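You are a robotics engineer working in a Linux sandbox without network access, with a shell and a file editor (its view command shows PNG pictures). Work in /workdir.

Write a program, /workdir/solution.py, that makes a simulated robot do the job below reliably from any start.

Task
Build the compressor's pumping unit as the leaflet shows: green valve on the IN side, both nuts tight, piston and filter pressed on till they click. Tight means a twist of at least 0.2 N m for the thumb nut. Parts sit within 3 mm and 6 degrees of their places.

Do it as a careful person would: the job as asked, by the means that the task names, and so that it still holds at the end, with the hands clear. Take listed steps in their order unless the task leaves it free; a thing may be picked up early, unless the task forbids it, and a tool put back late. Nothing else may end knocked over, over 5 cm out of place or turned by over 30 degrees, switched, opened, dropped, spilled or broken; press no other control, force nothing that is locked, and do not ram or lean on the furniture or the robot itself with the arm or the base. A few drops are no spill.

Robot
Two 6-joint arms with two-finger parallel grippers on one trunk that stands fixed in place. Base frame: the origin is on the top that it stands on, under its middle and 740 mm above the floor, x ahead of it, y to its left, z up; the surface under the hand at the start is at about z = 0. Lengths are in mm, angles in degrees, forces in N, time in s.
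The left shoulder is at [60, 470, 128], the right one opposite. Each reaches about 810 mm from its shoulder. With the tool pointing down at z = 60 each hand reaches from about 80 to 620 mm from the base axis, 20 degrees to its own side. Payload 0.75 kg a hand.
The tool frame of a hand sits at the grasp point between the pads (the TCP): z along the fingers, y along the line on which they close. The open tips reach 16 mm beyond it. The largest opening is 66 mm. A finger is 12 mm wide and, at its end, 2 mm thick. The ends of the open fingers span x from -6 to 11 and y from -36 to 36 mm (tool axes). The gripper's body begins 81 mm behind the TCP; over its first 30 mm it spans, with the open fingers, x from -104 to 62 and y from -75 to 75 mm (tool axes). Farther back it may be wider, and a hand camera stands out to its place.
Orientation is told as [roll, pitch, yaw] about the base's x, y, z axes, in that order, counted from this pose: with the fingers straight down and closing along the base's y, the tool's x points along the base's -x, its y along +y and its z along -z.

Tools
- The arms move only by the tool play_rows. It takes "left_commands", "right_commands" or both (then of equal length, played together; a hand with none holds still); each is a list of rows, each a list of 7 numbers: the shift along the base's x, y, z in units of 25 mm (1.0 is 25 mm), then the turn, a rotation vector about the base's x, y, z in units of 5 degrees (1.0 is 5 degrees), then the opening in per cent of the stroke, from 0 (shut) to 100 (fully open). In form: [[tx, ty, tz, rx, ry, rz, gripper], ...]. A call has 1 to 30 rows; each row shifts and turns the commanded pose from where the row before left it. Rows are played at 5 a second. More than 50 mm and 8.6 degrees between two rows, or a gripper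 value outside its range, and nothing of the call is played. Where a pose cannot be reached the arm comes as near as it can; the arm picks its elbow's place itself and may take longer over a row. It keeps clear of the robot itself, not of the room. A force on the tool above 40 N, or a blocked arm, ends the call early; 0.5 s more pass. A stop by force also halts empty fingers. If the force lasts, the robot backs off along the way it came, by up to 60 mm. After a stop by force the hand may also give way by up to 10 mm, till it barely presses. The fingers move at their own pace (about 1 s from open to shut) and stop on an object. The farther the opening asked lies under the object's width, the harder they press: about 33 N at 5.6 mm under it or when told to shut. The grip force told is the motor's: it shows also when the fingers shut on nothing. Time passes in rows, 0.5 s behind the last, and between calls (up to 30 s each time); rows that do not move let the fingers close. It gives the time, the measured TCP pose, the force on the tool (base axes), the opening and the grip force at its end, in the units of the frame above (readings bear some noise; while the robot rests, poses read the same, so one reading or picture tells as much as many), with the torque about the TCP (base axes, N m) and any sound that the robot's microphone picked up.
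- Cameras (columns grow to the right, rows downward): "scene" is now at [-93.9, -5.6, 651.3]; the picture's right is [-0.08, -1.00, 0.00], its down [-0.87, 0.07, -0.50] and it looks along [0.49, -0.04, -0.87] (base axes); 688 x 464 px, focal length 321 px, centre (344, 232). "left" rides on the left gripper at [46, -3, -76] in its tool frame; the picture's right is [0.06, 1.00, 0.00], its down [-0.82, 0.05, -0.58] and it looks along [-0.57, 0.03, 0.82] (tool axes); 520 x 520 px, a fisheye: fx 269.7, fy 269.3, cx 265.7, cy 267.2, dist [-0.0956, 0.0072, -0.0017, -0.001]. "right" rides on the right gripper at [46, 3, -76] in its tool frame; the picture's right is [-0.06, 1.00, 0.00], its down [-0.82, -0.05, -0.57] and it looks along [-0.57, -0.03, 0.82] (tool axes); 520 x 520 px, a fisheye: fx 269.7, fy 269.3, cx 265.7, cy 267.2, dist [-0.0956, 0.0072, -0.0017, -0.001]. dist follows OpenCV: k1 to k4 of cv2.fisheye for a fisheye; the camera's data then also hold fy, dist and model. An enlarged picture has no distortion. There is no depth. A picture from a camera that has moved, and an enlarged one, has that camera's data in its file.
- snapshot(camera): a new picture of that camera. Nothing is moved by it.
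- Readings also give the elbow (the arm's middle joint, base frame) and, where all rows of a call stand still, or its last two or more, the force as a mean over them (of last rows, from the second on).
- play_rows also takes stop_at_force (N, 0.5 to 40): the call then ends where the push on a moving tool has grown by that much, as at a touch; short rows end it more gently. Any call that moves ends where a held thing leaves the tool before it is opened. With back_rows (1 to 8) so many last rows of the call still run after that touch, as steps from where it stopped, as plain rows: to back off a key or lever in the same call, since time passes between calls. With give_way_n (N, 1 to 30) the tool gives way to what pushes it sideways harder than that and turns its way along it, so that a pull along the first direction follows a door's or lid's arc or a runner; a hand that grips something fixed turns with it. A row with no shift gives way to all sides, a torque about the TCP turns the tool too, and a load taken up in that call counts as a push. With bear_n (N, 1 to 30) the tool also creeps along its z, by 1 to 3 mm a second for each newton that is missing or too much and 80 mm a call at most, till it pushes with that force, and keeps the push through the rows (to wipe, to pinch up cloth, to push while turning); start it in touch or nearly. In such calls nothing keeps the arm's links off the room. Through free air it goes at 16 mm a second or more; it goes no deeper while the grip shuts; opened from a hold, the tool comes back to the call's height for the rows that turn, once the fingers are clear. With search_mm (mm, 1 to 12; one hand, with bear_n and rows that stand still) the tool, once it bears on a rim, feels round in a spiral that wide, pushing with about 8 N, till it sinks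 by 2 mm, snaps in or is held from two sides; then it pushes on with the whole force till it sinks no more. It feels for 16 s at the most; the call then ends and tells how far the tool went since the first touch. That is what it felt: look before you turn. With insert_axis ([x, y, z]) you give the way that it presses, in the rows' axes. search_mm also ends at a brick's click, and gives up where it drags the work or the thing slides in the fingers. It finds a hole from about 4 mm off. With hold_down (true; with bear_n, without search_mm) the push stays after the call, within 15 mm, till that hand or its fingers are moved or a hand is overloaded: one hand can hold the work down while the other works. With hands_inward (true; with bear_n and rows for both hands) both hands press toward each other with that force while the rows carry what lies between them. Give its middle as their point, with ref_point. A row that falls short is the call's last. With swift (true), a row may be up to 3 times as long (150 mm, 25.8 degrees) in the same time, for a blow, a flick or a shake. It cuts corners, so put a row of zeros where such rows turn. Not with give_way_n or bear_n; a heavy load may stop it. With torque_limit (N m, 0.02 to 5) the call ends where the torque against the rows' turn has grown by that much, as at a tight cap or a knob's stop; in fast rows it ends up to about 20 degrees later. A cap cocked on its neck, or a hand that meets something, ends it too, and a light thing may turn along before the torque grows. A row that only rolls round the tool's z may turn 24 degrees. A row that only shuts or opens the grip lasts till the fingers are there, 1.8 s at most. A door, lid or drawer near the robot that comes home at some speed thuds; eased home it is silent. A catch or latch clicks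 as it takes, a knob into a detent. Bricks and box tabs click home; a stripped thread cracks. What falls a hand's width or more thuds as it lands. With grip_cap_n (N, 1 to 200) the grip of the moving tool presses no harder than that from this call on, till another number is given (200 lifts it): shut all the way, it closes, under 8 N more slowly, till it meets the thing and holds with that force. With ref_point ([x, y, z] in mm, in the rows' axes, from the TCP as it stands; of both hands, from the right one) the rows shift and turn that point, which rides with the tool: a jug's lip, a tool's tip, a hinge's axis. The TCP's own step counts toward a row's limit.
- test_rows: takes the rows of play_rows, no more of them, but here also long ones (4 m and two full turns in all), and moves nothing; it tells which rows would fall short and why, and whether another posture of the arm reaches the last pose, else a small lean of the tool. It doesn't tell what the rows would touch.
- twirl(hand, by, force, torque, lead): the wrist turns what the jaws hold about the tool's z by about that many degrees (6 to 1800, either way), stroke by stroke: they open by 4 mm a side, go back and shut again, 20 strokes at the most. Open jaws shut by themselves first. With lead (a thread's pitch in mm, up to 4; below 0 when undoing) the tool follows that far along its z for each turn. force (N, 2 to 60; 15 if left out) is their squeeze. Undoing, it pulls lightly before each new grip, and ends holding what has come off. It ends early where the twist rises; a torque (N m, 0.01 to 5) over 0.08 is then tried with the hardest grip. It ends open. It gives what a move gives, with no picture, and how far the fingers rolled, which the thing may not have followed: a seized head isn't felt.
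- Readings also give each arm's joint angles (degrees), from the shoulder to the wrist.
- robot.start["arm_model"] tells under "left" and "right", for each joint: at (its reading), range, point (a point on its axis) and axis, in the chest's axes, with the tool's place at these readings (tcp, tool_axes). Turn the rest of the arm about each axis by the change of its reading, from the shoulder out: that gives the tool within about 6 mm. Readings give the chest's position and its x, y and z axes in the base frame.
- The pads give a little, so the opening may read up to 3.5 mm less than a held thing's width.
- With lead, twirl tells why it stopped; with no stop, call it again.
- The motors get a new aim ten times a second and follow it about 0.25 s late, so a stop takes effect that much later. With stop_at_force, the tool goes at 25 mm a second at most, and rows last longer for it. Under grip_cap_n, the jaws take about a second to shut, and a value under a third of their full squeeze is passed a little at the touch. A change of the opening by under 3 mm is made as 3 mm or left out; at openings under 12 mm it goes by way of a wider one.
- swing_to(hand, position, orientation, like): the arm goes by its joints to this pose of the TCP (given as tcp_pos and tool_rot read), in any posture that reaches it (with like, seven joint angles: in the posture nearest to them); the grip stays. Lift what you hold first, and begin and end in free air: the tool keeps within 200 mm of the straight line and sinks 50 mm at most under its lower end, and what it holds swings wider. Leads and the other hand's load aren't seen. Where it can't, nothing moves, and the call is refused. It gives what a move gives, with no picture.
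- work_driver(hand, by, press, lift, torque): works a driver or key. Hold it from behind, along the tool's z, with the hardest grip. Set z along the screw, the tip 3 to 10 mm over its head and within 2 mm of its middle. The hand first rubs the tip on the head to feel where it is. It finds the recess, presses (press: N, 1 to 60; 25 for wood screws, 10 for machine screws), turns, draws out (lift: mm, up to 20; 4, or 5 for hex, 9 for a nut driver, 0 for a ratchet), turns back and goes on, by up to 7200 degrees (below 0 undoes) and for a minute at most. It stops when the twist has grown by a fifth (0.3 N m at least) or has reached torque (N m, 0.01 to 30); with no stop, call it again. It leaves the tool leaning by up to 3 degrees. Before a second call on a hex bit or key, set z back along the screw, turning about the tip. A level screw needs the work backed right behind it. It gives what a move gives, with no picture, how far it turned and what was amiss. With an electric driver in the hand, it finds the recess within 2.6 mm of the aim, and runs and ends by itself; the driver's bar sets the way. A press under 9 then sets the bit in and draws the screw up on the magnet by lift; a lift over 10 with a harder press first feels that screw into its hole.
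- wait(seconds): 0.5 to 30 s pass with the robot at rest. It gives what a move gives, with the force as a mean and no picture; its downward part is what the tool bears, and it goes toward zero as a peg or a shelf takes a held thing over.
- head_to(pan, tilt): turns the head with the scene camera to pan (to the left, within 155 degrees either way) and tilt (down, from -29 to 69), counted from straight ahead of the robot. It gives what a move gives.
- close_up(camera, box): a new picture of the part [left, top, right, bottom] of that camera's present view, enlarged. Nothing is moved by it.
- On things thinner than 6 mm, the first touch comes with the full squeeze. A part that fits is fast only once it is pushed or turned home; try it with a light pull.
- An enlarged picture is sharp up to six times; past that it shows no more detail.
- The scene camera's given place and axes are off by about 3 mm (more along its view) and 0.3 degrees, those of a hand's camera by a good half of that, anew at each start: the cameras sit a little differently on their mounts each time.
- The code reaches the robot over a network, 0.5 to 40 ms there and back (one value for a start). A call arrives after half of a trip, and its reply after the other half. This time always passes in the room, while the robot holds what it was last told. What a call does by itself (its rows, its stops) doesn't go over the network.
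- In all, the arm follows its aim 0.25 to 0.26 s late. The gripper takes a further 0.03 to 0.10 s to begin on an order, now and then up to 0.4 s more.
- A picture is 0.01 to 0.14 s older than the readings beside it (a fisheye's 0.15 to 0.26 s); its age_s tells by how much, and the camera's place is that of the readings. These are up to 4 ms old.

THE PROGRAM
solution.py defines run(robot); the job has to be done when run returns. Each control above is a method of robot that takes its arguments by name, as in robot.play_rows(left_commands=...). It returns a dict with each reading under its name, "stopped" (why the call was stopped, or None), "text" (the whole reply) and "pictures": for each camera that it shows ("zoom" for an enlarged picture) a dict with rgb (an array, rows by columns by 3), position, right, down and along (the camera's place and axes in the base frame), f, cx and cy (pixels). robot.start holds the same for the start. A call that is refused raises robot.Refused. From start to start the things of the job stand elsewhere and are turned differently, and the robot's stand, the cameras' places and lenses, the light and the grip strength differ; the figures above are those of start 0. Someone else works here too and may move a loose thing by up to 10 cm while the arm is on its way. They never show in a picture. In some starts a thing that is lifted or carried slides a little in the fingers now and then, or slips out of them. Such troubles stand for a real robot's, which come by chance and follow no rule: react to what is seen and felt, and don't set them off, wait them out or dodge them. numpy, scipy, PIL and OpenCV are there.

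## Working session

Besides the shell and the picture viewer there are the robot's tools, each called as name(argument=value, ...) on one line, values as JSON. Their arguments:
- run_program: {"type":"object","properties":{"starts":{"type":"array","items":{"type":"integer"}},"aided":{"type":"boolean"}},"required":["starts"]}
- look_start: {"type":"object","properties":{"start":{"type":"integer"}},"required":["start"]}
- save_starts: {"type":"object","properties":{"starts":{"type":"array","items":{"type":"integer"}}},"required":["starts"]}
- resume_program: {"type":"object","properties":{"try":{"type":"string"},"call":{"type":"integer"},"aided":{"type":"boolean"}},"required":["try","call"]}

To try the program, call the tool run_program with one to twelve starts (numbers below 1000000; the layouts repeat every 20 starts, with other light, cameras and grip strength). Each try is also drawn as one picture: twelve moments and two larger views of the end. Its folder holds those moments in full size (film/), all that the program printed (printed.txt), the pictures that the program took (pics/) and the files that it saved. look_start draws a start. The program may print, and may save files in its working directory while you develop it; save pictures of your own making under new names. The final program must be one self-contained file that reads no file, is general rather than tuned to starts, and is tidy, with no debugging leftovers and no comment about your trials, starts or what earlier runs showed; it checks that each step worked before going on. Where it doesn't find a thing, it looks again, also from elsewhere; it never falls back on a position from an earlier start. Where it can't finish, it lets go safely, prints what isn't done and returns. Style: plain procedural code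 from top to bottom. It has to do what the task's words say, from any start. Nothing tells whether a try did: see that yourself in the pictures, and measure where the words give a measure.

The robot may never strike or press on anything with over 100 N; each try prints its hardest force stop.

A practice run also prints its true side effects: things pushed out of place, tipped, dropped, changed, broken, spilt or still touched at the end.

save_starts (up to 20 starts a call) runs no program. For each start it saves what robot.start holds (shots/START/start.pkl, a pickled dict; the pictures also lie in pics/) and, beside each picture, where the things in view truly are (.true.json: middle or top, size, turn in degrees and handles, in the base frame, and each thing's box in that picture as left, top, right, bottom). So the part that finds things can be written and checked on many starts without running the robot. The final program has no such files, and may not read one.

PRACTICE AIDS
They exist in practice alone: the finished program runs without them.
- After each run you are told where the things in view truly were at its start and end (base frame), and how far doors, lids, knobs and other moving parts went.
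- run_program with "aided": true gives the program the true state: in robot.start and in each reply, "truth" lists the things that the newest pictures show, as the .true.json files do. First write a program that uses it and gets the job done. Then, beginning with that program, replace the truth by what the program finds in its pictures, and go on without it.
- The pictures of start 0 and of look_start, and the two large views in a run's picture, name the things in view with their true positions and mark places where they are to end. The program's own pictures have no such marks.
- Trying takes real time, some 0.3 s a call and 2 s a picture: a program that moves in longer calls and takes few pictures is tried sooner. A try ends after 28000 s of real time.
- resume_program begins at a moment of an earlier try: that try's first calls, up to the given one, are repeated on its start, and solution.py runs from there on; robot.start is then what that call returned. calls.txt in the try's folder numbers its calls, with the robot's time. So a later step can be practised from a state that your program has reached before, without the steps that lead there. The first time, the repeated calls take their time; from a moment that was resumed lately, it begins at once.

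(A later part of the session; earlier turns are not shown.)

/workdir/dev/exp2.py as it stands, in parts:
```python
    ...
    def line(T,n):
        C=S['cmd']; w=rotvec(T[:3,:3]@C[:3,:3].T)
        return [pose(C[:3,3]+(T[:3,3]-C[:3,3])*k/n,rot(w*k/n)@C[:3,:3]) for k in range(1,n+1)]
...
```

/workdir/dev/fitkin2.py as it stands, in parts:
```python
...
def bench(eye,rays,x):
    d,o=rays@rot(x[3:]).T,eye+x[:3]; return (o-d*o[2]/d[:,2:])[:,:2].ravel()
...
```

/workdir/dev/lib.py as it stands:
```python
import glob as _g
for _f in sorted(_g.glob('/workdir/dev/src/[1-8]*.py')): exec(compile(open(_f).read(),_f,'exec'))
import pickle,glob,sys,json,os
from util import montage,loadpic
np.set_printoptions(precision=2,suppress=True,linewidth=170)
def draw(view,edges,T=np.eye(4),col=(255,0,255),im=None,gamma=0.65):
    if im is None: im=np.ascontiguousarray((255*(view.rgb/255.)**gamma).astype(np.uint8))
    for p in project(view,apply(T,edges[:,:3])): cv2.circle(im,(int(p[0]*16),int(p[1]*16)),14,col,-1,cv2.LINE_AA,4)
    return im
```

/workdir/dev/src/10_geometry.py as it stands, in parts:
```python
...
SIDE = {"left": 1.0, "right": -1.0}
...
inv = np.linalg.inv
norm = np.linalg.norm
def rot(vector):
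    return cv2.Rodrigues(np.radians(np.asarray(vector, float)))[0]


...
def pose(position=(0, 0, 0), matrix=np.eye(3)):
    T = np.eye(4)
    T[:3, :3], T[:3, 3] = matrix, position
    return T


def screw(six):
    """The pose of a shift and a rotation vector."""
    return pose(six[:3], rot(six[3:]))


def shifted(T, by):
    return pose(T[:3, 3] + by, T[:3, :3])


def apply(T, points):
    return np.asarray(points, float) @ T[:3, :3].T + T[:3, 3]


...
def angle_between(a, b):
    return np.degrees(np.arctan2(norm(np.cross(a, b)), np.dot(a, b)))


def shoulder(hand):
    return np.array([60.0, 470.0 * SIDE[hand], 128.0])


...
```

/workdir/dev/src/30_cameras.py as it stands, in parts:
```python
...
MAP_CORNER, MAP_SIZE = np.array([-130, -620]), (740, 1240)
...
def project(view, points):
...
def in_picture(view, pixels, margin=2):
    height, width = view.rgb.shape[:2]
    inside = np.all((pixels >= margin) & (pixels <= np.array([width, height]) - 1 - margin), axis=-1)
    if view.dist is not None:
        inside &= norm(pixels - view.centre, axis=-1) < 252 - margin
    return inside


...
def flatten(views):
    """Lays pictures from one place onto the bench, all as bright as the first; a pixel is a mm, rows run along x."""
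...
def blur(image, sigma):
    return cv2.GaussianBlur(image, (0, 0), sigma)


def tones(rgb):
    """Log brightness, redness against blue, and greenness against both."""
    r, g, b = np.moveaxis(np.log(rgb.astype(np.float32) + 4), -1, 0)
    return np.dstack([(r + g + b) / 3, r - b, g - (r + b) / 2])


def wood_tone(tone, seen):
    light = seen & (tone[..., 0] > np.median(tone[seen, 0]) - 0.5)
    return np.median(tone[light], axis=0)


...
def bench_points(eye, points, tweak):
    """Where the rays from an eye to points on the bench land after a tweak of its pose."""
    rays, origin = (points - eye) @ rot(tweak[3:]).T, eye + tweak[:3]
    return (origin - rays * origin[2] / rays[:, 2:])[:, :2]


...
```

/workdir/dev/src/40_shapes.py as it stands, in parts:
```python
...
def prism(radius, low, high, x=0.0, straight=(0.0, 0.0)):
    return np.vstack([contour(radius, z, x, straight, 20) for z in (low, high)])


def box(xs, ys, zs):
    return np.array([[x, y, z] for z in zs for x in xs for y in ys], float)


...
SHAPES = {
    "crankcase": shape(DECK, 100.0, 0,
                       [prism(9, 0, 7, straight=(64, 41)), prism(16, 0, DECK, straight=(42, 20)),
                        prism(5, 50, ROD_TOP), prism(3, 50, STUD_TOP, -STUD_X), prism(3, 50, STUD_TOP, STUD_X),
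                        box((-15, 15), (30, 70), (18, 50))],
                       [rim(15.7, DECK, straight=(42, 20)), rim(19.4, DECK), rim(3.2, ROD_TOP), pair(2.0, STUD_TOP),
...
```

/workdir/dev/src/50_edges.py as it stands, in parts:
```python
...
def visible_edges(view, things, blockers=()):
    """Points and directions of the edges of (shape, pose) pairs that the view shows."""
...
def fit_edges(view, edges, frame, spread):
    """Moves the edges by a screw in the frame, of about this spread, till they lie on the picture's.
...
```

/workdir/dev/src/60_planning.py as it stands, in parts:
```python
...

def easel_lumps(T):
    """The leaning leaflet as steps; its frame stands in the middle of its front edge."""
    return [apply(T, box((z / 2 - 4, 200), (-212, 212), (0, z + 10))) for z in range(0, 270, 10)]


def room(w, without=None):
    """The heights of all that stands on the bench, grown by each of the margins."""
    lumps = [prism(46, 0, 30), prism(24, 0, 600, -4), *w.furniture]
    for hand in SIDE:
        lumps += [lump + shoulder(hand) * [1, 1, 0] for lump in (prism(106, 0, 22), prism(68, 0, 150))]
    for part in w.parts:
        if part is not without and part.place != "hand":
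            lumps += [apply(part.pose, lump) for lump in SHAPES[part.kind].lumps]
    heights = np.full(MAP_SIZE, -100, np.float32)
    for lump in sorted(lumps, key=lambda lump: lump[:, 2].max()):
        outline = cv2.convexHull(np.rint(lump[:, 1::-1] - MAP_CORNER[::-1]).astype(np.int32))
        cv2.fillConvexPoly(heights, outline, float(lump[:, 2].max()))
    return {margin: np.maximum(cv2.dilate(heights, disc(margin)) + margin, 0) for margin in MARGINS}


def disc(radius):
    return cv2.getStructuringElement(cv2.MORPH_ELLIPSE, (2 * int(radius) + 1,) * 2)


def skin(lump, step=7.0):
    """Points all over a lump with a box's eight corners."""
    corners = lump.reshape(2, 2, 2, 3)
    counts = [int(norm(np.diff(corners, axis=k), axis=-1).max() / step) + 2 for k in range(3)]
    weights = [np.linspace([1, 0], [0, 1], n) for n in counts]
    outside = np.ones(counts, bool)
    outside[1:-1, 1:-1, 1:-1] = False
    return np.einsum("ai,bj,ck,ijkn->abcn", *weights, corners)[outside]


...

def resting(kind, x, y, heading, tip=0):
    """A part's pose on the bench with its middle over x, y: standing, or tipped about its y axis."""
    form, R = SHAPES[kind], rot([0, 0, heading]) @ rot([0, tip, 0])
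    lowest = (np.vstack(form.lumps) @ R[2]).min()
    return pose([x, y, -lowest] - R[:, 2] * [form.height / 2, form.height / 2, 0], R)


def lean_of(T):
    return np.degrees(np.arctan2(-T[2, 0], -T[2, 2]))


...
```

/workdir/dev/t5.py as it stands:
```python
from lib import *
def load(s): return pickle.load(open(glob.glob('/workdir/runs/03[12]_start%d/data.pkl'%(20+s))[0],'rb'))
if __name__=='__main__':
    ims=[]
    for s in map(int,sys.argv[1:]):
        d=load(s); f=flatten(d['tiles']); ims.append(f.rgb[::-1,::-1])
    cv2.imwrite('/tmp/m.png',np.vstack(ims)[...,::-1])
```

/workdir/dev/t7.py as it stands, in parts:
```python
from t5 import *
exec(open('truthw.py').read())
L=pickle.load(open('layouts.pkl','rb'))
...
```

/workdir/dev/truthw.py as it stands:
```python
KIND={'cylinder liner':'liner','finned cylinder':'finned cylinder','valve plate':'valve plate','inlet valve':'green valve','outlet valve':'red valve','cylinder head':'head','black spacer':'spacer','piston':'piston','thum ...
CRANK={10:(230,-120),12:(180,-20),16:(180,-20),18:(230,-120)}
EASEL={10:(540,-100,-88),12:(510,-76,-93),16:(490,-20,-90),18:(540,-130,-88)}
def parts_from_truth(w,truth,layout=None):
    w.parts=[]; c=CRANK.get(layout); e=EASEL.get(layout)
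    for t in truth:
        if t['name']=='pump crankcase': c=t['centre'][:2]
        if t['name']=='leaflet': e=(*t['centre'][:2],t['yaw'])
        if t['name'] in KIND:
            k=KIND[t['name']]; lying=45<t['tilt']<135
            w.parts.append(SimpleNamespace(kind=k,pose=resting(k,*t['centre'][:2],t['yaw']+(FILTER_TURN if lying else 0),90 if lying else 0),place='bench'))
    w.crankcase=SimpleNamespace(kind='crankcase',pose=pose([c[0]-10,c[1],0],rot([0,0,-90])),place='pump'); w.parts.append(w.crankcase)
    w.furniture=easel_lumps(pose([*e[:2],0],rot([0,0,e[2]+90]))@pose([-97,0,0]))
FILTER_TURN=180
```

View /tmp/m.png

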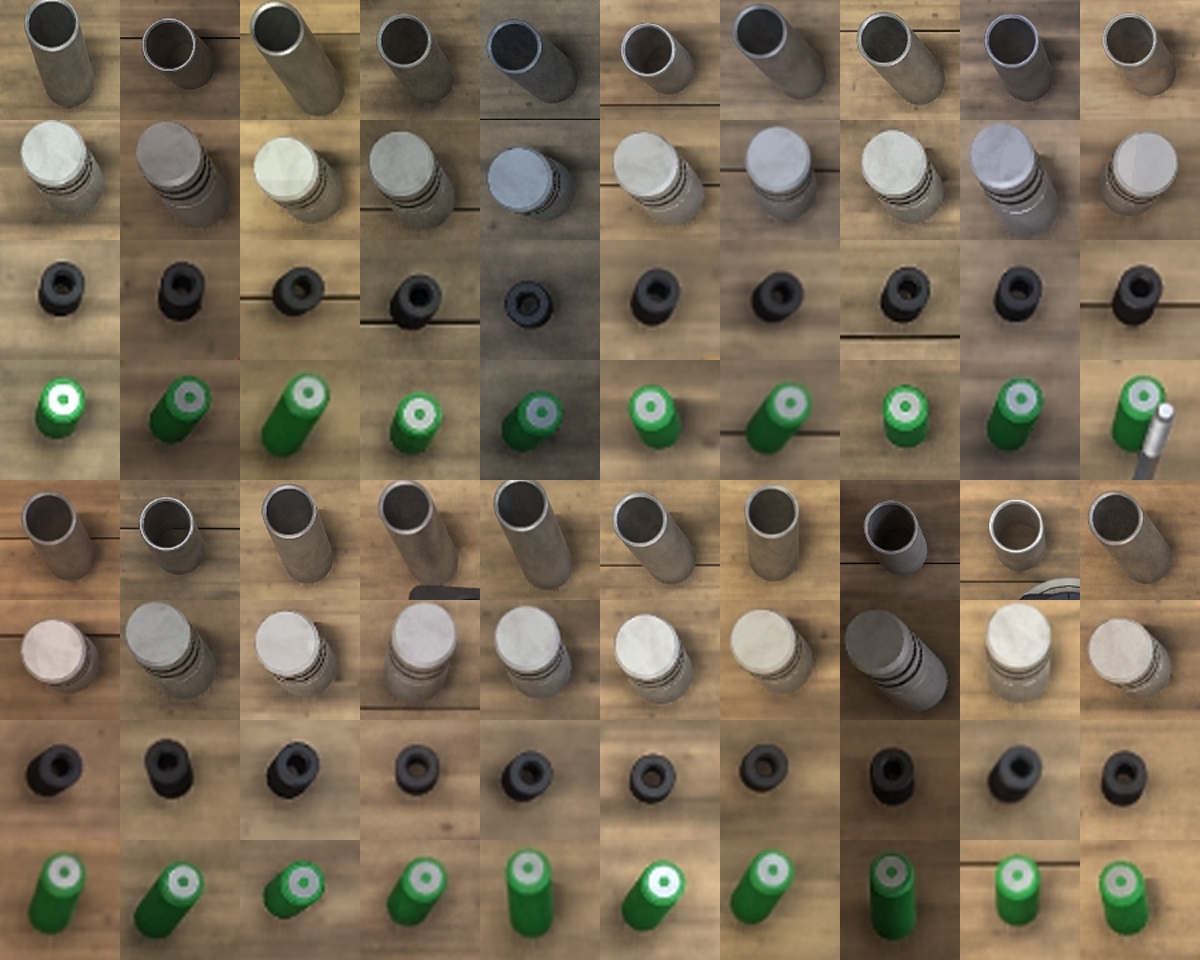

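```bash
cd /workdir/dev; cat > src/57_finding.py <<'E'
# ---------------------------------------------------------------- finding things


def colours(flat):
    """How surely, from 0 to 1, each pixel of a flattened picture has each of the parts' colours."""
    tone = blur(tones(flat.rgb), 0.7)
    ground = wood_tone(tone, flat.seen)
    for tolerance in ([1.2, 0.22, 0.08], [0.5, 0.1, 0.05]):
        wood = (flat.seen & np.all(abs(tone - ground) < tolerance, axis=2)).astype(np.float32)[..., None]
        sums = cv2.resize(np.dstack([tone * wood, wood]), None, fx=0.1, fy=0.1, interpolation=cv2.INTER_AREA)
        sums = cv2.resize(blur(sums, 3.5) + 0.01 * blur(sums, 15), MAP_SIZE[::-1]) + 1e-4 * np.r_[ground.reshape(-1, 3)[0], 1]
        ground = sums[..., :3] / sums[..., 3:]
    light, red, green = np.moveaxis(tone - ground, -1, 0)

    def ramp(value, low, high):
        return (np.clip((value - low) / (high - low), 0, 1) * flat.seen).astype(np.float32)

    plain = ramp(abs(green), 0.25, 0.15) * ramp(red, -0.75, -0.6)
    return {"grey": ramp(red, -0.04, -0.2) * plain, "black": ramp(light + red, -0.4, -0.8) * plain,
            "white": ramp(red, -0.1, -0.22) * ramp(light, -0.45, -0.15) * plain,
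            "gold": ramp(red, 0.25, 0.45) * ramp(green, 0.03, 0.1), "blue": ramp(red, -0.55, -0.75) * ramp(green, 0.3, 0.2),
            "green": ramp(green, 0.12, 0.3) * ramp(red, 0.5, 0.25), "red": ramp(green, -0.1, -0.25) * ramp(red, 0.2, 0.5)}
E
cat > t8.py <<'E'
from t5 import *
rows=[]
for a in sys.argv[1:]:
    s,k=map(int,a.split(':')); d=load(s); f=flatten(d['tiles'] if k<0 else [d['views'][k]]); c=colours(f)
    im=np.dstack([c['black'],c['white'],c['grey']])*200
    for n,col in (('gold',(255,200,0)),('blue',(0,255,255)),('green',(0,255,0)),('red',(255,0,0))): im=im*(1-c[n][...,None])+c[n][...,None]*col
    rows.append(np.hstack([cv2.resize(x[::-1,::-1].clip(0,255).astype(np.uint8),None,fx=.6,fy=.6,interpolation=cv2.INTER_AREA) for x in (f.rgb,im)]))
cv2.imwrite('/tmp/m.png',np.vstack(rows)[...,::-1])
E
python3 t8.py 17:-1 1:-1 17:10
```

```text
(no output)
```

View /tmp/m.png

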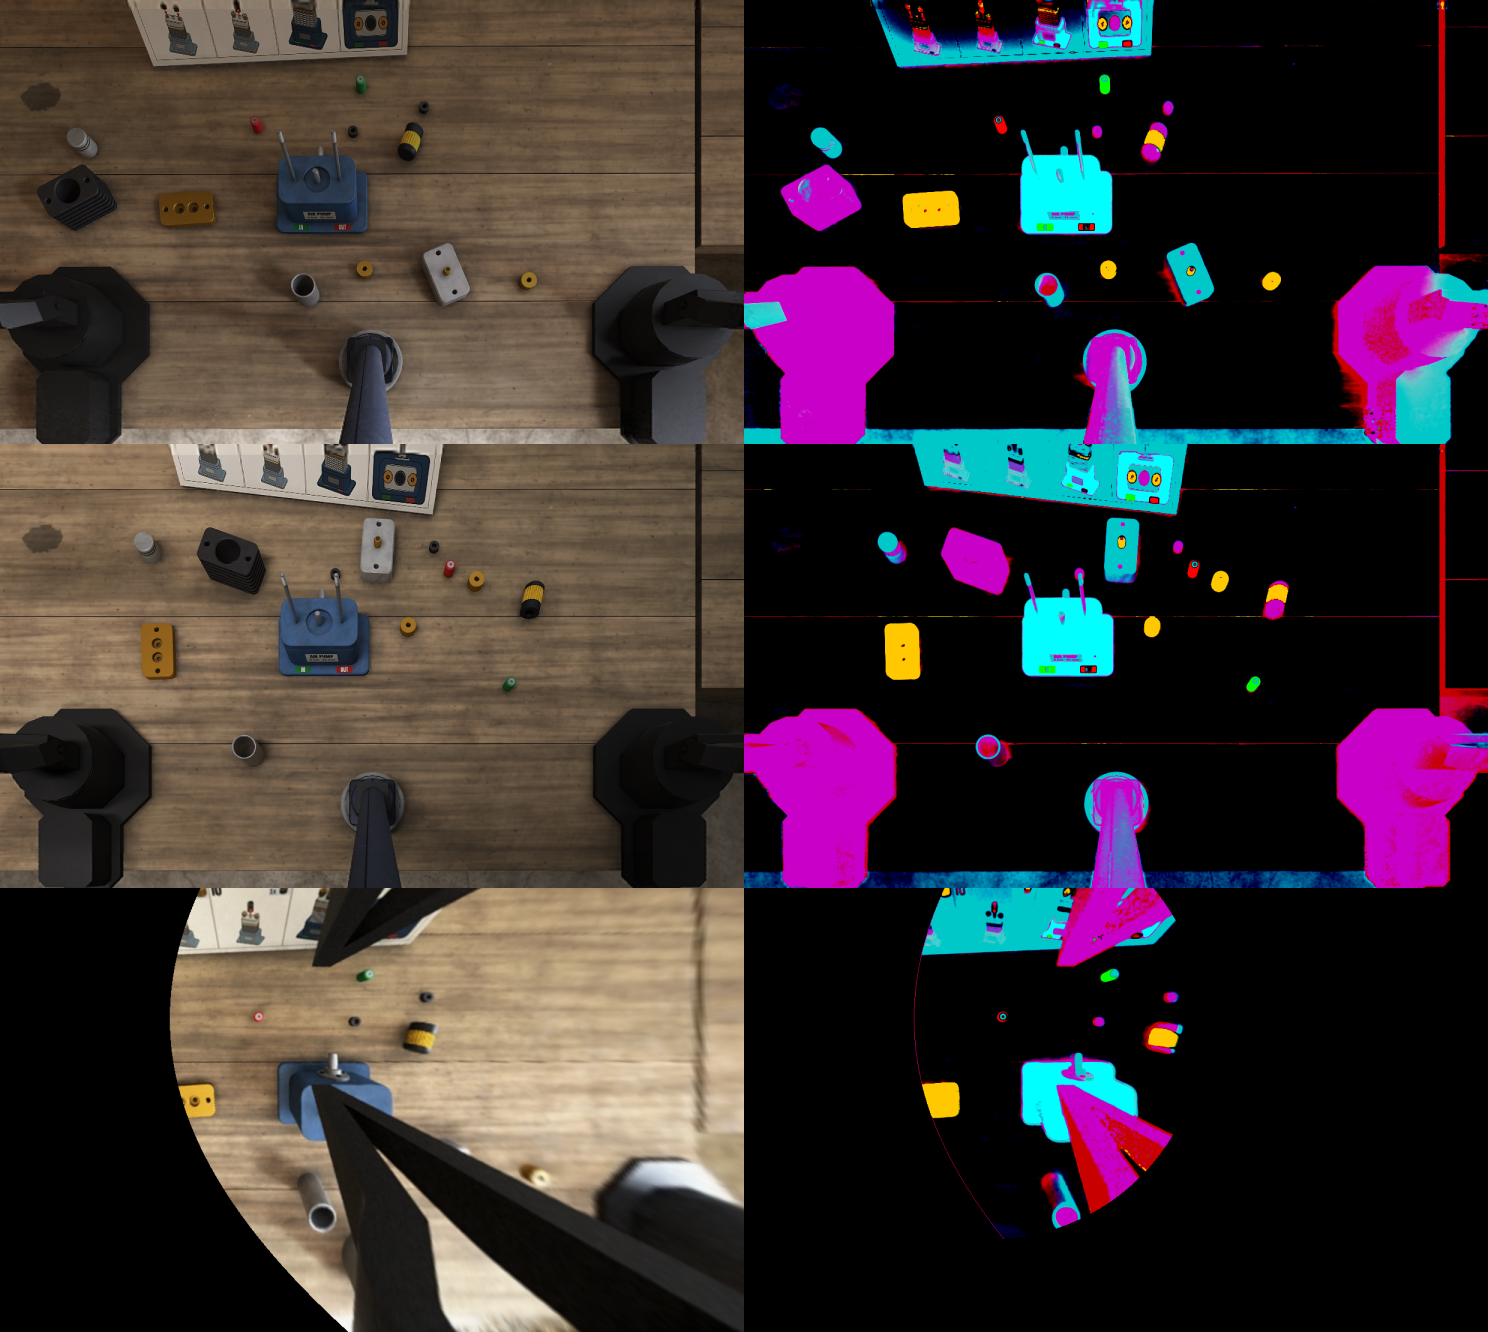

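```bash
cd /workdir/dev; cat > src/57_finding.py <<'E'
# ---------------------------------------------------------------- finding things by colour and outline

COATS = {"crankcase": [("blue", lump) for lump in SHAPES["crankcase"].lumps[:2]],
         "piston": [("grey", prism(15.65, 0, 26)), ("white", prism(15, 26, 28))],
         "filter": [("black", prism(15, 0, 14)), ("gold", prism(15, 14, 36)), ("black", prism(15, 36, 43))],
         **{kind: [(colour, SHAPES[kind].lumps[0])] for kind, colour in (
             ("liner", "grey"), ("finned cylinder", "black"), ("valve plate", "gold"), ("green valve", "green"),
             ("red valve", "red"), ("head", "white"), ("spacer", "black"), ("nut", "gold"))}}


def colours(flat):
    """How surely, from 0 to 1, each pixel of a flattened picture has each colour, judged against the wood near it."""
    tone = blur(tones(flat.rgb), 0.7)
    ground = usual = wood_tone(tone, flat.seen)
    for tolerance in ([1.2, 0.22, 0.08], [0.5, 0.1, 0.05]):
        wood = (flat.seen & np.all(abs(tone - ground) < tolerance, axis=2)).astype(np.float32)[..., None]
        sums = cv2.resize(np.dstack([tone * wood, wood]), None, fx=0.1, fy=0.1, interpolation=cv2.INTER_AREA)
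        sums = cv2.resize(blur(sums, 3.5) + 0.01 * blur(sums, 15), MAP_SIZE[::-1]) + 1e-4 * np.r_[usual, 1]
        ground = sums[..., :3] / sums[..., 3:]
    light, red, green = np.moveaxis(tone - ground, -1, 0)

    def ramp(value, low, high):
        return (np.clip((value - low) / (high - low), 0, 1) * flat.seen).astype(np.float32)

    plain = ramp(abs(green), 0.3, 0.2) * ramp(red, -0.8, -0.65)
    black = ramp(light + red, -0.4, -0.8) * ramp(red, 0.4, 0.2) * plain
    return {"black": black, "grey": np.maximum(black, ramp(red, -0.04, -0.13) * plain),
            "white": ramp(red, -0.08, -0.18) * ramp(light, -0.6, -0.35) * plain,
            "gold": ramp(red, 0.25, 0.45) * ramp(green, 0.03, 0.1),
            "blue": ramp(red, -0.55, -0.75) * ramp(green, 0.3, 0.2),
            "green": ramp(green, 0.12, 0.3) * ramp(red, 0.5, 0.25),
            "red": ramp(green, -0.1, -0.25) * ramp(red, 0.2, 0.5)}


def disc(radius):
    return cv2.getStructuringElement(cv2.MORPH_ELLIPSE, (2 * int(radius) + 1,) * 2)


def cast(eye, lump):
    """The corners of a lump as the eye sees them against the bench."""
    return bench_points(eye, np.minimum(lump, [np.inf, np.inf, eye[2] - 15]), np.zeros(6))


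def fill(image, points, value):
    cv2.fillConvexPoly(image, cv2.convexHull(np.rint(16 * points[:, ::-1]).astype(np.int32)), value, shift=4)


def blank(paints, eye, lumps, margin):
    """Wipes out what these lumps cover."""
    covered = np.zeros(MAP_SIZE, np.uint8)
    for lump in lumps:
        fill(covered, cast(eye, lump) - MAP_CORNER, 1)
    covered = cv2.dilate(covered, disc(margin)) > 0
    for paint in paints.values():
        paint[covered] = 0


def blobs(paints, least):
    """The pixels of each patch that has any of these colours and at least this area."""
    mask = cv2.morphologyEx((np.max(paints, axis=0) > 0.5).astype(np.uint8), cv2.MORPH_CLOSE, disc(1))
    count, labels, stats, _ = cv2.connectedComponentsWithStats(cv2.morphologyEx(mask, cv2.MORPH_OPEN, disc(2)))
    return [np.argwhere(labels[top:top + height, left:left + width] == k) + [top, left]
            for k, (left, top, width, height, area) in enumerate(stats) if k and area >= least]


def resting(kind, x, y, heading, tip=0):
    """A part's pose on the bench with its middle over x, y: standing, or tipped about its y axis."""
    form, R = SHAPES[kind], rot([0, 0, heading]) @ rot([0, tip, 0])
    lowest = (np.vstack(form.lumps) @ R[2]).min()
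    return pose([x, y, -lowest] - R[:, 2] * [form.height / 2, form.height / 2, 0], R)


def middle_of(kind, T):
    return apply(T, [0, 0, SHAPES[kind].height / 2])


def overlap(paints, eye, kind, T, reach):
    """Slides a part's picture over the colours, up to reach. Returns the best overlap and the pose there."""
    coats = sorted(((colour, apply(T, lump)) for colour, lump in COATS[kind]),
                   key=lambda coat: -norm(coat[1].mean(0) - eye))
    outlines = [cast(eye, lump) - MAP_CORNER for _, lump in coats]
    low = np.floor(np.vstack(outlines).min(0)).astype(int) - 7
    size = np.ceil(np.vstack(outlines).max(0)).astype(int) + 8 - low
    drawn = np.zeros(size, np.uint8)
    for k, points in enumerate(outlines):
        fill(drawn, points - low, k + 1)
    cells = np.ix_(*(np.clip(np.arange(-reach, size[k] + reach) + low[k], 0, MAP_SIZE[k] - 1) for k in (0, 1)))
    near = [paints[colour][cells] for colour, _ in coats]
    halo = (cv2.dilate(drawn, disc(6)) > 0) & (drawn == 0)
    hits = sum(cv2.matchTemplate(paint, np.float32(drawn == k + 1), cv2.TM_CCORR) for k, paint in enumerate(near))
    score = hits / (np.sum(drawn > 0) + 2 * cv2.matchTemplate(np.max(near, axis=0), np.float32(halo), cv2.TM_CCORR))
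    shift = np.array(np.unravel_index(score.argmax(), score.shape)) - reach
    return score.max(), shifted(T, np.r_[shift * (1 - middle_of(kind, T)[2] / eye[2]), 0])


def match(paints, eye, kind, blob):
    """The best overlap of a part with a patch, and the pose that gives it."""
    form = SHAPES[kind]
    x, y = eye[:2] + (blob.mean(0) + MAP_CORNER - eye[:2]) * (1 - form.height / 2 / eye[2])
    attitudes = [(heading, 90 * form.round) for heading in range(0, 360 if kind == "filter" else 180, 15)]
    reach = int(np.clip((np.ptp(blob, axis=0).max() - form.width) / 2, 6, 50))
    tries = [overlap(paints, eye, kind, resting(kind, x, y, *attitude), reach) for attitude in attitudes]
    turned = max(tries, key=lambda tried: tried[0])[1]
    middle = pose(middle_of(kind, turned))
    tries = [overlap(paints, eye, kind, middle @ screw([0, 0, 0, 0, 0, by]) @ inv(middle) @ turned, 3)
             for by in range(-9, 10, 3)]
    if form.round:
        score, T = overlap(paints, eye, kind, overlap(paints, eye, kind, resting(kind, x, y, 0), reach)[1], 3)
        tries.append((score + 0.04, T))
    return max(tries, key=lambda tried: tried[0])


def identify(paints, eye, wanted):
    """Finds parts of the wanted kinds, the surest first, and wipes them out of the colours."""
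    wanted, found = list(wanted), []
    for least in (0.72, 0.55):
        guesses = []
        for kind in set(wanted):
            area = SHAPES[kind].width * SHAPES[kind].length
            guesses += [(*match(paints, eye, kind, blob), kind)
                        for blob in blobs([paints[colour] for colour, _ in COATS[kind]], 0.35 * area)
                        if len(blob) < 5 * area + 8000]
        for score, T, kind in sorted(guesses, key=lambda guess: -guess[0]):
            if kind in wanted and score > least and overlap(paints, eye, kind, T, 0)[0] > score - 0.1:
                wanted.remove(kind)
                found.append(SimpleNamespace(kind=kind, pose=T, place="bench", score=score))
                blank(paints, eye, [apply(T, lump) for lump in SHAPES[kind].lumps], 2)
    return found


def easel_lumps(paints):
    """The leaning leaflet as steps, from its lower edge: the longest straight front of what fills the far side."""
    solid = cv2.morphologyEx(np.uint8(np.max(list(paints.values()), axis=0) > 0.4), cv2.MORPH_CLOSE, disc(3))
    fronts = np.argwhere((solid[2:] > solid[1:-1]) & (paints["white"][2:] + paints["white"][1:-1] > 0)) + [2, 0]
    x, y = (fronts[fronts[:, 0] > MAP_SIZE[0] / 2] + MAP_CORNER).T
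    lines = [(np.convolve(np.bincount(np.int32(x - slope * y), minlength=9), np.ones(3), "same"), slope)
             for slope in np.linspace(-0.3, 0.3, 121)]
    votes, slope = max(lines, key=lambda line: line[0].max())
    if votes.max() < 150:
        return []
    on_line = y[abs(x - slope * y - votes.argmax() - 0.5) < 2.5]
    ends = np.sort(on_line[abs(on_line - np.median(on_line)) < 290])[[1, -2]]
    T = pose([votes.argmax() + slope * ends.mean(), ends.mean(), 0], rot([0, 0, -np.degrees(np.arctan(slope))]))
    half = max(212, np.ptp(ends) / 2)
    return [apply(T, box((z / 2 - 4, 200), (-half, half), (0, z + 10))) for z in range(0, 270, 10)]


def robot_lumps():
    """The mast and the arms' feet."""
    feet = [lump + shoulder(hand) * [1, 1, 0] for hand in SIDE for lump in (prism(106, 0, 22), prism(68, 0, 150))]
    return [prism(46, 0, 30), prism(24, 0, 600, -4), *feet]


E
python3 - <<'E'
p='src/60_planning.py'; s=open(p).read()
a=s.index("def easel_lumps"); b=s.index("def room"); s=s[:a]+s[b:]
s=s.replace('''    lumps = [prism(46, 0, 30), prism(24, 0, 600, -4), *w.furniture]
    for hand in SIDE:
        lumps += [lump + shoulder(hand) * [1, 1, 0] for lump in (prism(106, 0, 22), prism(68, 0, 150))]
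''','''    lumps = robot_lumps() + w.furniture
''')
a=s.index("def disc"); b=s.index("def skin"); s=s[:a]+s[b:]
a=s.index("def resting(kind"); b=s.index("def lean_of"); s=s[:a]+s[b:]
open(p,'w').write(s)
p='truthw.py'; s=open(p).read()
s=s.replace("w.furniture=easel_lumps(pose([*e[:2],0],rot([0,0,e[2]+90]))@pose([-97,0,0]))","T=pose([*e[:2],0],rot([0,0,e[2]+90]))@pose([-97,0,0]); w.furniture=[apply(T, box((z / 2 - 4, 200), (-212, 212), (0, z + 10))) for z in range(0, 270, 10)]")
open(p,'w').write(s)
E
cat > t9.py <<'E'
from t5 import *
import time
exec(open('truthw.py').read())
L=pickle.load(open('layouts.pkl','rb'))
KINDS=['crankcase','piston','liner','finned cylinder','valve plate','green valve','red valve','head','spacer','spacer','nut','nut','filter']
for s in map(int,sys.argv[1:]):
    d=load(s); w=d['w']; parts_from_truth(w,L[s],s); t0=time.time(); f=flatten(d['tiles']); c=colours(f)
    e=easel_lumps(c); blank(c,f.eye,robot_lumps()+e,2)
    found=identify(c,f.eye,KINDS); o=[]
    for p in w.parts:
        m=[q for q in found if q.kind==p.kind]; q=min(m,key=lambda q:norm(middle_of(q.kind,q.pose)-middle_of(p.kind,p.pose))) if m else None
        dd=norm(middle_of(q.kind,q.pose)-middle_of(p.kind,p.pose)) if q else 999
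        if dd>20: o.append(p.kind[:3]+':MISS'); continue
        q.used=1
        a=angle_between(q.pose[:3,2],p.pose[:3,2]) if SHAPES[p.kind].round else 90-abs(90-angle_between(q.pose[:3,0],p.pose[:3,0]))
        o.append('%s%d'%(p.kind[:2],q.score*100)+('/%.0fmm'%dd if dd>2.9 else '')+('/%.0fd'%a if a>4 else ''))
    o+=['FALSE:%s%d'%(q.kind,q.score*100)+str(q.pose[:2,3].round()) for q in found if not hasattr(q,'used')]
    print(s,*o,'E',(e[0][:2,:2]-w.furniture[0][:2,:2]).round().astype(int).ravel() if e else None,'%.0fs'%(time.time()-t0),flush=True)
E
(python3 t9.py 0 1 2 3 4 5 6 7 8 9 > /tmp/a.txt 2>&1 & python3 t9.py 10 11 12 13 14 15 16 17 18 19 > /tmp/b.txt 2>&1; wait); cat /tmp/a.txt /tmp/b.txt
```

```text
0 li83/4mm fi90/4mm val:MISS gr72/4mm re69 he81 spa:MISS sp86 pi89/5mm nu99/4mm nut:MISS fil:MISS cra:MISS FALSE:spacer75[192. -88.] FALSE:nut74[205. -99.] E None 2s
1 li77/4mm fi95 va95/3mm gr79 red:MISS hea:MISS spa:MISS spa:MISS pi91 nut:MISS nu98 fi88 cra:MISS FALSE:head73[556. 227.] E None 2s
2 li91 fi94 va96 gr75 re67 he88 sp89 spa:MISS pi88 nut:MISS nu97 fil:MISS cra:MISS FALSE:spacer91[ 540. -206.] E None 2s
3 li86 fi95 va96/3mm gr74 re68 he86 sp88 spa:MISS pi92 nut:MISS nut:MISS fi79 cra:MISS E None 2s
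4 li89/5mm fi92/5mm val:MISS gr76 re70/3mm he92 sp90/4mm sp79/3mm pi89/4mm nut:MISS nu98 fi78 cra:MISS E [ 1  3 -1  3] 2s
5 li89 fin:MISS va96 gr77 re65 he90 sp94 sp91 pi93 nu98 nu97 fi83 cra:MISS FALSE:finned cylinder75[ -90. -491.] E None 2s
6 li84/5mm fi94/4mm va95/4mm gr77 re67 he90/3mm sp92 sp90 pis:MISS nu95 nu97 fil:MISS cra:MISS FALSE:piston61[294. 605.] E [ 4 -2  5 -2] 2s
7 li91 fi95/4mm val:MISS gre:MISS red:MISS he90/3mm sp92/3mm spa:MISS pi89/3mm nu97/4mm nut:MISS fi84 cra:MISS FALSE:nut66[376. 134.] E None 2s
8 li83 fi95 va95 gr78 red:MISS he84 sp91 spa:MISS pi93 nu74/9mm/90d nu97 fil:MISS cra:MISS E None 2s
9 lin:MISS fi95 val:MISS gr59 red:MISS he76 sp85 sp81 pi94/3mm nu97 nu95 fi88 cra:MISS FALSE:liner82[308. 567.] E None 2s
10 li91 fin:MISS va94 gr73 re66 he86 sp91 spa:MISS pi85 nu97 nu95 fi69 cra:MISS FALSE:spacer89[ 498. -250.] FALSE:finned cylinder76[ -84. -492.] FALSE:crankcase60[ 221. -145.] E None 3s
11 li88/4mm fin:MISS va96/6mm gr77 re74/5mm he86/4mm spa:MISS sp90 pi93/6mm nu99/3mm nu97 fil:MISS cra:MISS FALSE:finned cylinder76[-83. 499.] FALSE:spacer60[256. -98.] E None 2s
12 li91/3mm fin:MISS val:MISS gr74 re72 he86/3mm sp94 sp95/3mm pi89 nut:MISS nu98/4mm fi89 cra:MISS FALSE:finned cylinder76[-84. 491.] E None 2s
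13 li86/4mm fi92 va95/4mm gr74 red:MISS hea:MISS spa:MISS sp90 pis:MISS nu96/3mm nu98 fi81 cra:MISS FALSE:head83[552. 209.] FALSE:piston66[ 215. -106.] E None 2s
14 li94 fi91 val:MISS gre:MISS re62/3mm he81 sp91/4mm sp90/3mm pi90/3mm nut:MISS nu97 fil:MISS cra:MISS FALSE:nut69[463. 165.] E None 2s
15 li92 fi94 va94 gr76 re65 hea:MISS spa:MISS sp91 pi95 nut:MISS nu98 fi75 cra:MISS FALSE:spacer92[ 533. -223.] FALSE:head61[ 588. -251.] E None 2s
16 lin:MISS fi86/4mm va93/4mm gr73/6mm re63/6mm he85/5mm sp92/6mm spa:MISS pi87/4mm nu96/7mm nu98/7mm fi75/6mm cra:MISS FALSE:liner72[ 529. -211.] FALSE:spacer71[ 474. -152.] E None 2s
17 li82 fi95 va96 gre:MISS re74 he83 spa:MISS spa:MISS pi95 nu97 nut:MISS fil:MISS cra:MISS E [ 3  2 -1  2] 2s
18 lin:MISS fi91 va95 gre:MISS re63 hea:MISS sp91 sp90 pis:MISS nu96 nu96 fi88 cra:MISS FALSE:liner86[308. 519.] FALSE:head72[526. 616.] FALSE:piston70[201. 567.] FALSE:crankcase63[ 222. -142.] FALSE:green valve59[294. 581.] E None 3s
19 li93/4mm fi80 va95/5mm gre:MISS re68/5mm he87/4mm spa:MISS sp89/5mm pi87/4mm nu97/5mm nu98/5mm fi71/4mm cra:MISS FALSE:spacer57[481. 346.] E None 3s
```

```bash
cd /workdir/dev; cat > t10.py <<'E'
from t5 import *
d=load(0); ims=[]
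for k in (2,7):
    v=d['views'][k]; im=cv2.resize(np.ascontiguousarray((255*(v.rgb/255.)**.7).astype(np.uint8)),None,fx=1.4,fy=1.4)
    for x in (0,-40,-80):
        for z in range(0,301,50):
            p=project(v,[x,0,z])*1.4; cv2.circle(im,(int(p[0]),int(p[1])),3,(255,0,255) if x==0 else (0,255,0),-1)
    ims.append(im)
cv2.imwrite('/tmp/m.png',np.hstack(ims)[...,::-1])
E
python3 t10.py
```

```text
(no output)
```

View /tmp/m.png

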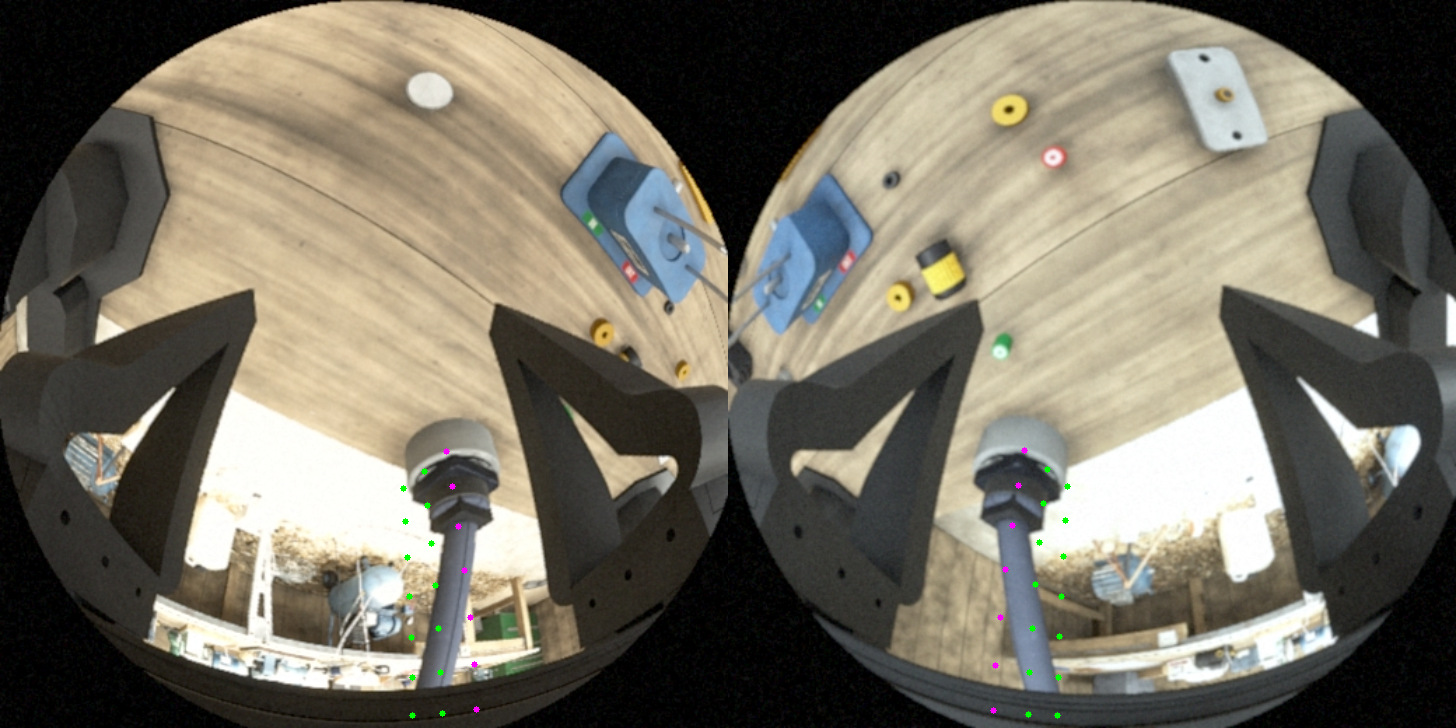

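```bash
cd /workdir/dev; python3 - <<'E'
p='src/57_finding.py'; s=open(p).read()
old=s[s.index("def robot_lumps"):]
new='''def robot_lumps():
    """The arms' feet and the mast, which leans back."""
    foot = [prism(108, 0, 22), prism(68, 0, 150), box((-200, 0), (-68, 68), (0, 75))]
    return [lump + shoulder(hand) * [1, 1, 0] for hand in SIDE for lump in foot] + [
        prism(50, 0, 45), prism(38, 0, 105), prism(22, 0, 200, -12), prism(22, 0, 300, -42), prism(22, 0, 450, -75)]


def edge_fit(views, kind, T, blockers=()):
    """Fits a part on the bench to the edges in the view that shows it best. Returns its pose and their share."""
    form, corners = SHAPES[kind], apply(T, np.vstack(SHAPES[kind].lumps))
    view = max(views, key=lambda view: in_picture(view, project(view, corners), 6).mean() * view.focal[0] ** 0.4)
    turns = not (form.round and abs(T[2, 2]) > 0.9)
    for spread in ([4, 4, 0.5, 0, 0, 4 * turns], [1, 1, 0.5, 0, 0, turns]):
        edges = visible_edges(view, [(form, T)], blockers)
        motion, share = fit_edges(view, edges, pose(middle_of(kind, T)), spread)
        T = motion @ T
    return T, share


'''
s=s.replace(old,new); open(p,'w').write(s)
s=open('t9.py').read()
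s=s.replace("found=identify(c,f.eye,KINDS); o=[]","found=identify(c,f.eye,KINDS); o=[]\n    for q in found: q.pose,q.share=edge_fit(d['tiles'],q.kind,q.pose)")
s=s.replace("o.append('%s%d'%(p.kind[:2],q.score*100)","o.append('%s%d,%d'%(p.kind[:2],q.score*100,q.share*100)").replace("'FALSE:%s%d'%(q.kind,q.score*100)","'FALSE:%s%d,%d'%(q.kind,q.score*100,q.share*100)").replace("dd>2.9","dd>4.9")
open('t9.py','w').write(s)
E
cat > all9.sh <<'E'
(python3 $1 0 1 2 3 4 5 6 7 8 9 > /tmp/a.txt 2>&1 & python3 $1 10 11 12 13 14 15 16 17 18 19 > /tmp/b.txt 2>&1; wait); cat /tmp/a.txt /tmp/b.txt
E
bash all9.sh t9.py
```

```text
0 li96,98 fi90,91 va91,89 gr72,86 re69,92 he81,91 sp93,93 spa:MISS pi89,90 nu99,98 nu100,98 fi87,97 cr85,96 FALSE:spacer92,62[563. -87.] E None 3s
1 li77,93 fi95,98 va95,83 gr79,90 re71,99 he89,86 sp92,91 spa:MISS pi91,93 nu98,96 nu98,97 fi88,97 cr86,97 FALSE:spacer93,71[550. -48.] E None 3s
2 li91,93 fi94,91 va96,98 gr75,90 re67,91 he88,86 spa:MISS sp91,94 pi88,93 nu98,95 nu97,96 fi78,98 cr86,99 FALSE:spacer91,73[ 541. -207.] E None 3s
3 li86,91 fi95,89 va96,81 gr74,83 re68,90 he86,88 spa:MISS sp91,92 pi92,92 nu99,97 nu99,95 fi79,95 cr86,96 FALSE:spacer92,79[529.  25.] E None 3s
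4 li89,94/5mm fi92,98 va95,100 gr76,87 re70,89 he92,91 sp90,100 sp79,99 pi89,93 nu99,96 nu98,96 fi78,93 cr86,96 E [ 1  3 -1  3] 3s
5 li89,92 fi89,91 va96,89 gr77,89 re65,89 he90,85 sp94,92 sp91,92 pi93,90 nu98,97 nu97,95 fi83,96 cr87,94 E None 3s
6 li84,89 fi94,83 va95,92 gr77,90 re67,91 he90,88 sp92,92 sp90,93 pi88,85 nu95,94 nu97,95 fi90,97 cr86,95 E [ 4 -2  5 -2] 3s
7 li91,95 fi95,85 va96,88 gr75,90 re68,88 he90,92 sp92,93 sp95,91 pi89,89 nu97,95 nu98,96 fi84,97 cr87,97 E None 3s
8 li83,94 fi95,85 va95,100 gr78,93 re72,96 he88,90 sp91,94 sp91,97 pi93,94 nu98,98 nu97,97 fi75,88 cr85,97 E None 3s
9 lin:MISS fi95,92 va95,90 gre:MISS re70,96 he76,86 sp85,93 spa:MISS pi94,92 nu97,98 nu95,96 fi88,97 cr87,99 FALSE:spacer93,71[ 471. -142.] FALSE:liner82,59[307. 566.] E None 3s
10 li91,92 fi94,88 va94,100 gr73,96 re66,96 he86,91 sp91,89 sp90,91 pi85,85 nu97,94 nu95,95 fi85,95 cr87,96 E None 4s
11 li88,91 fi92,92 va96,91/5mm gr77,89 re74,92 he87,91 sp91,91 sp90,92 pi93,88/5mm nu99,96 nu97,96 fi82,96 cr86,97 E None 3s
12 li91,93 fi76,98 va95,94 gr74,90 re72,89 he86,91 sp94,94 sp95,93 pi89,97 nu99,96 nu98,98 fi89,95 cr87,99 E None 3s
13 li86,93 fi92,96 va95,76 gr74,95 re55,92 he86,82 spa:MISS sp90,91 pi89,87 nu96,97 nu98,96 fi81,93 cr86,96 FALSE:spacer88,61[ 569. -143.] E None 3s
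14 li94,95 fi91,90 va94,88 gr75,93 re62,95 he81,83 sp91,100 sp90,97 pi90,87 nu97,94 nu97,97 fi74,95 cr85,93 E None 3s
15 li92,93 fi94,92 va94,96 gr76,90 re65,87 he89,89 spa:MISS sp91,93 pi95,95 nu99,96 nu98,95 fi75,95 cr86,92 FALSE:spacer92,74[ 534. -224.] E None 4s
16 li89,93/5mm fi86,92 va91,84 gr73,83/7mm re63,95/6mm he85,98/6mm sp92,97/6mm spa:MISS pi87,93 nu96,96/7mm nu98,94/7mm fi75,93/6mm cr86,96/5mm FALSE:spacer90,74[ 480. -147.] E None 3s
17 li82,89 fi95,95 va96,96 gr80,96 re74,93 he83,87 sp91,96 sp90,93 pi95,95 nu97,96 nu97,97 fi85,98 cr86,97 E [ 3  2 -1  2] 3s
18 li89,91 fi91,100 va95,88 gr75,91 re63,96 hea:MISS sp91,92 sp90,90 pi96,81 nu96,96 nu96,95 fi88,94 cr87,96 FALSE:head72,27[526. 618.] E None 3s
19 li93,95/5mm fi80,96 va95,84 gr79,94/5mm re68,94 he87,92/5mm sp91,90/5mm spa:MISS pi87,88 nu97,96/5mm nu98,96/5mm fi71,96 cr86,94 FALSE:spacer91,76[457. -41.] E None 3s
```

```bash
cd /workdir/dev; python3 - <<'E'
p='src/57_finding.py'; s=open(p).read()
s=s.replace('''    solid = cv2.morphologyEx(np.uint8(np.max(list(paints.values()), axis=0) > 0.4), cv2.MORPH_CLOSE, disc(3))
    fronts = np.argwhere((solid[2:] > solid[1:-1]) & (paints["white"][2:] + paints["white"][1:-1] > 0)) + [2, 0]
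''','''    white = cv2.morphologyEx(np.uint8(paints["white"] > 0.5), cv2.MORPH_CLOSE, disc(4))
    fronts = np.argwhere(white[1:] > white[:-1])
''')
s=s.replace("from its lower edge: the longest straight front of what fills the far side.","from its lower edge: the longest straight front of white on the far side.")
open(p,'w').write(s)
s=open('t9.py').read()
s=s.replace("print(s,*o,","o=[x for x in o if 'MISS' in x or 'FALSE' in x or '/' in x and 'd' in x[-1]]\n    print(s,*o,")
open('t9.py','w').write(s)
E
bash all9.sh t9.py
```

```text
0 E [ 9 -1  8 -1] 3s
1 spa:MISS E [ 8 -2  5 -1] 3s
2 E [4 1 5 1] 3s
3 E [4 3 2 3] 3s
4 E [2 3 0 3] 3s
5 E [ 6 -1  1 -1] 3s
6 E [ 5 -3  6 -3] 3s
7 E [ 7 -2  4 -2] 3s
8 E [7 1 4 1] 3s
9 lin:MISS gre:MISS FALSE:liner82,59[307. 566.] E [4 0 8 0] 3s
10 E [-7 19 41 18] 3s
11 E [7 2 8 2] 3s
12 E [5 0 7 0] 3s
13 E [ 5  0 10  0] 3s
14 E [ 6  2  0 87] 3s
15 E [3 3 4 3] 3s
16 E [42 32 14 31] 3s
17 E [4 3 0 3] 3s
18 hea:MISS FALSE:head72,27[526. 618.] E [ 18 -76 -16 -78] 4s
19 E [2 6 4 6] 3s
```

```bash
cd /workdir/dev; python3 t8.py 18:-1 14:-1
```

```text
(no output)
```

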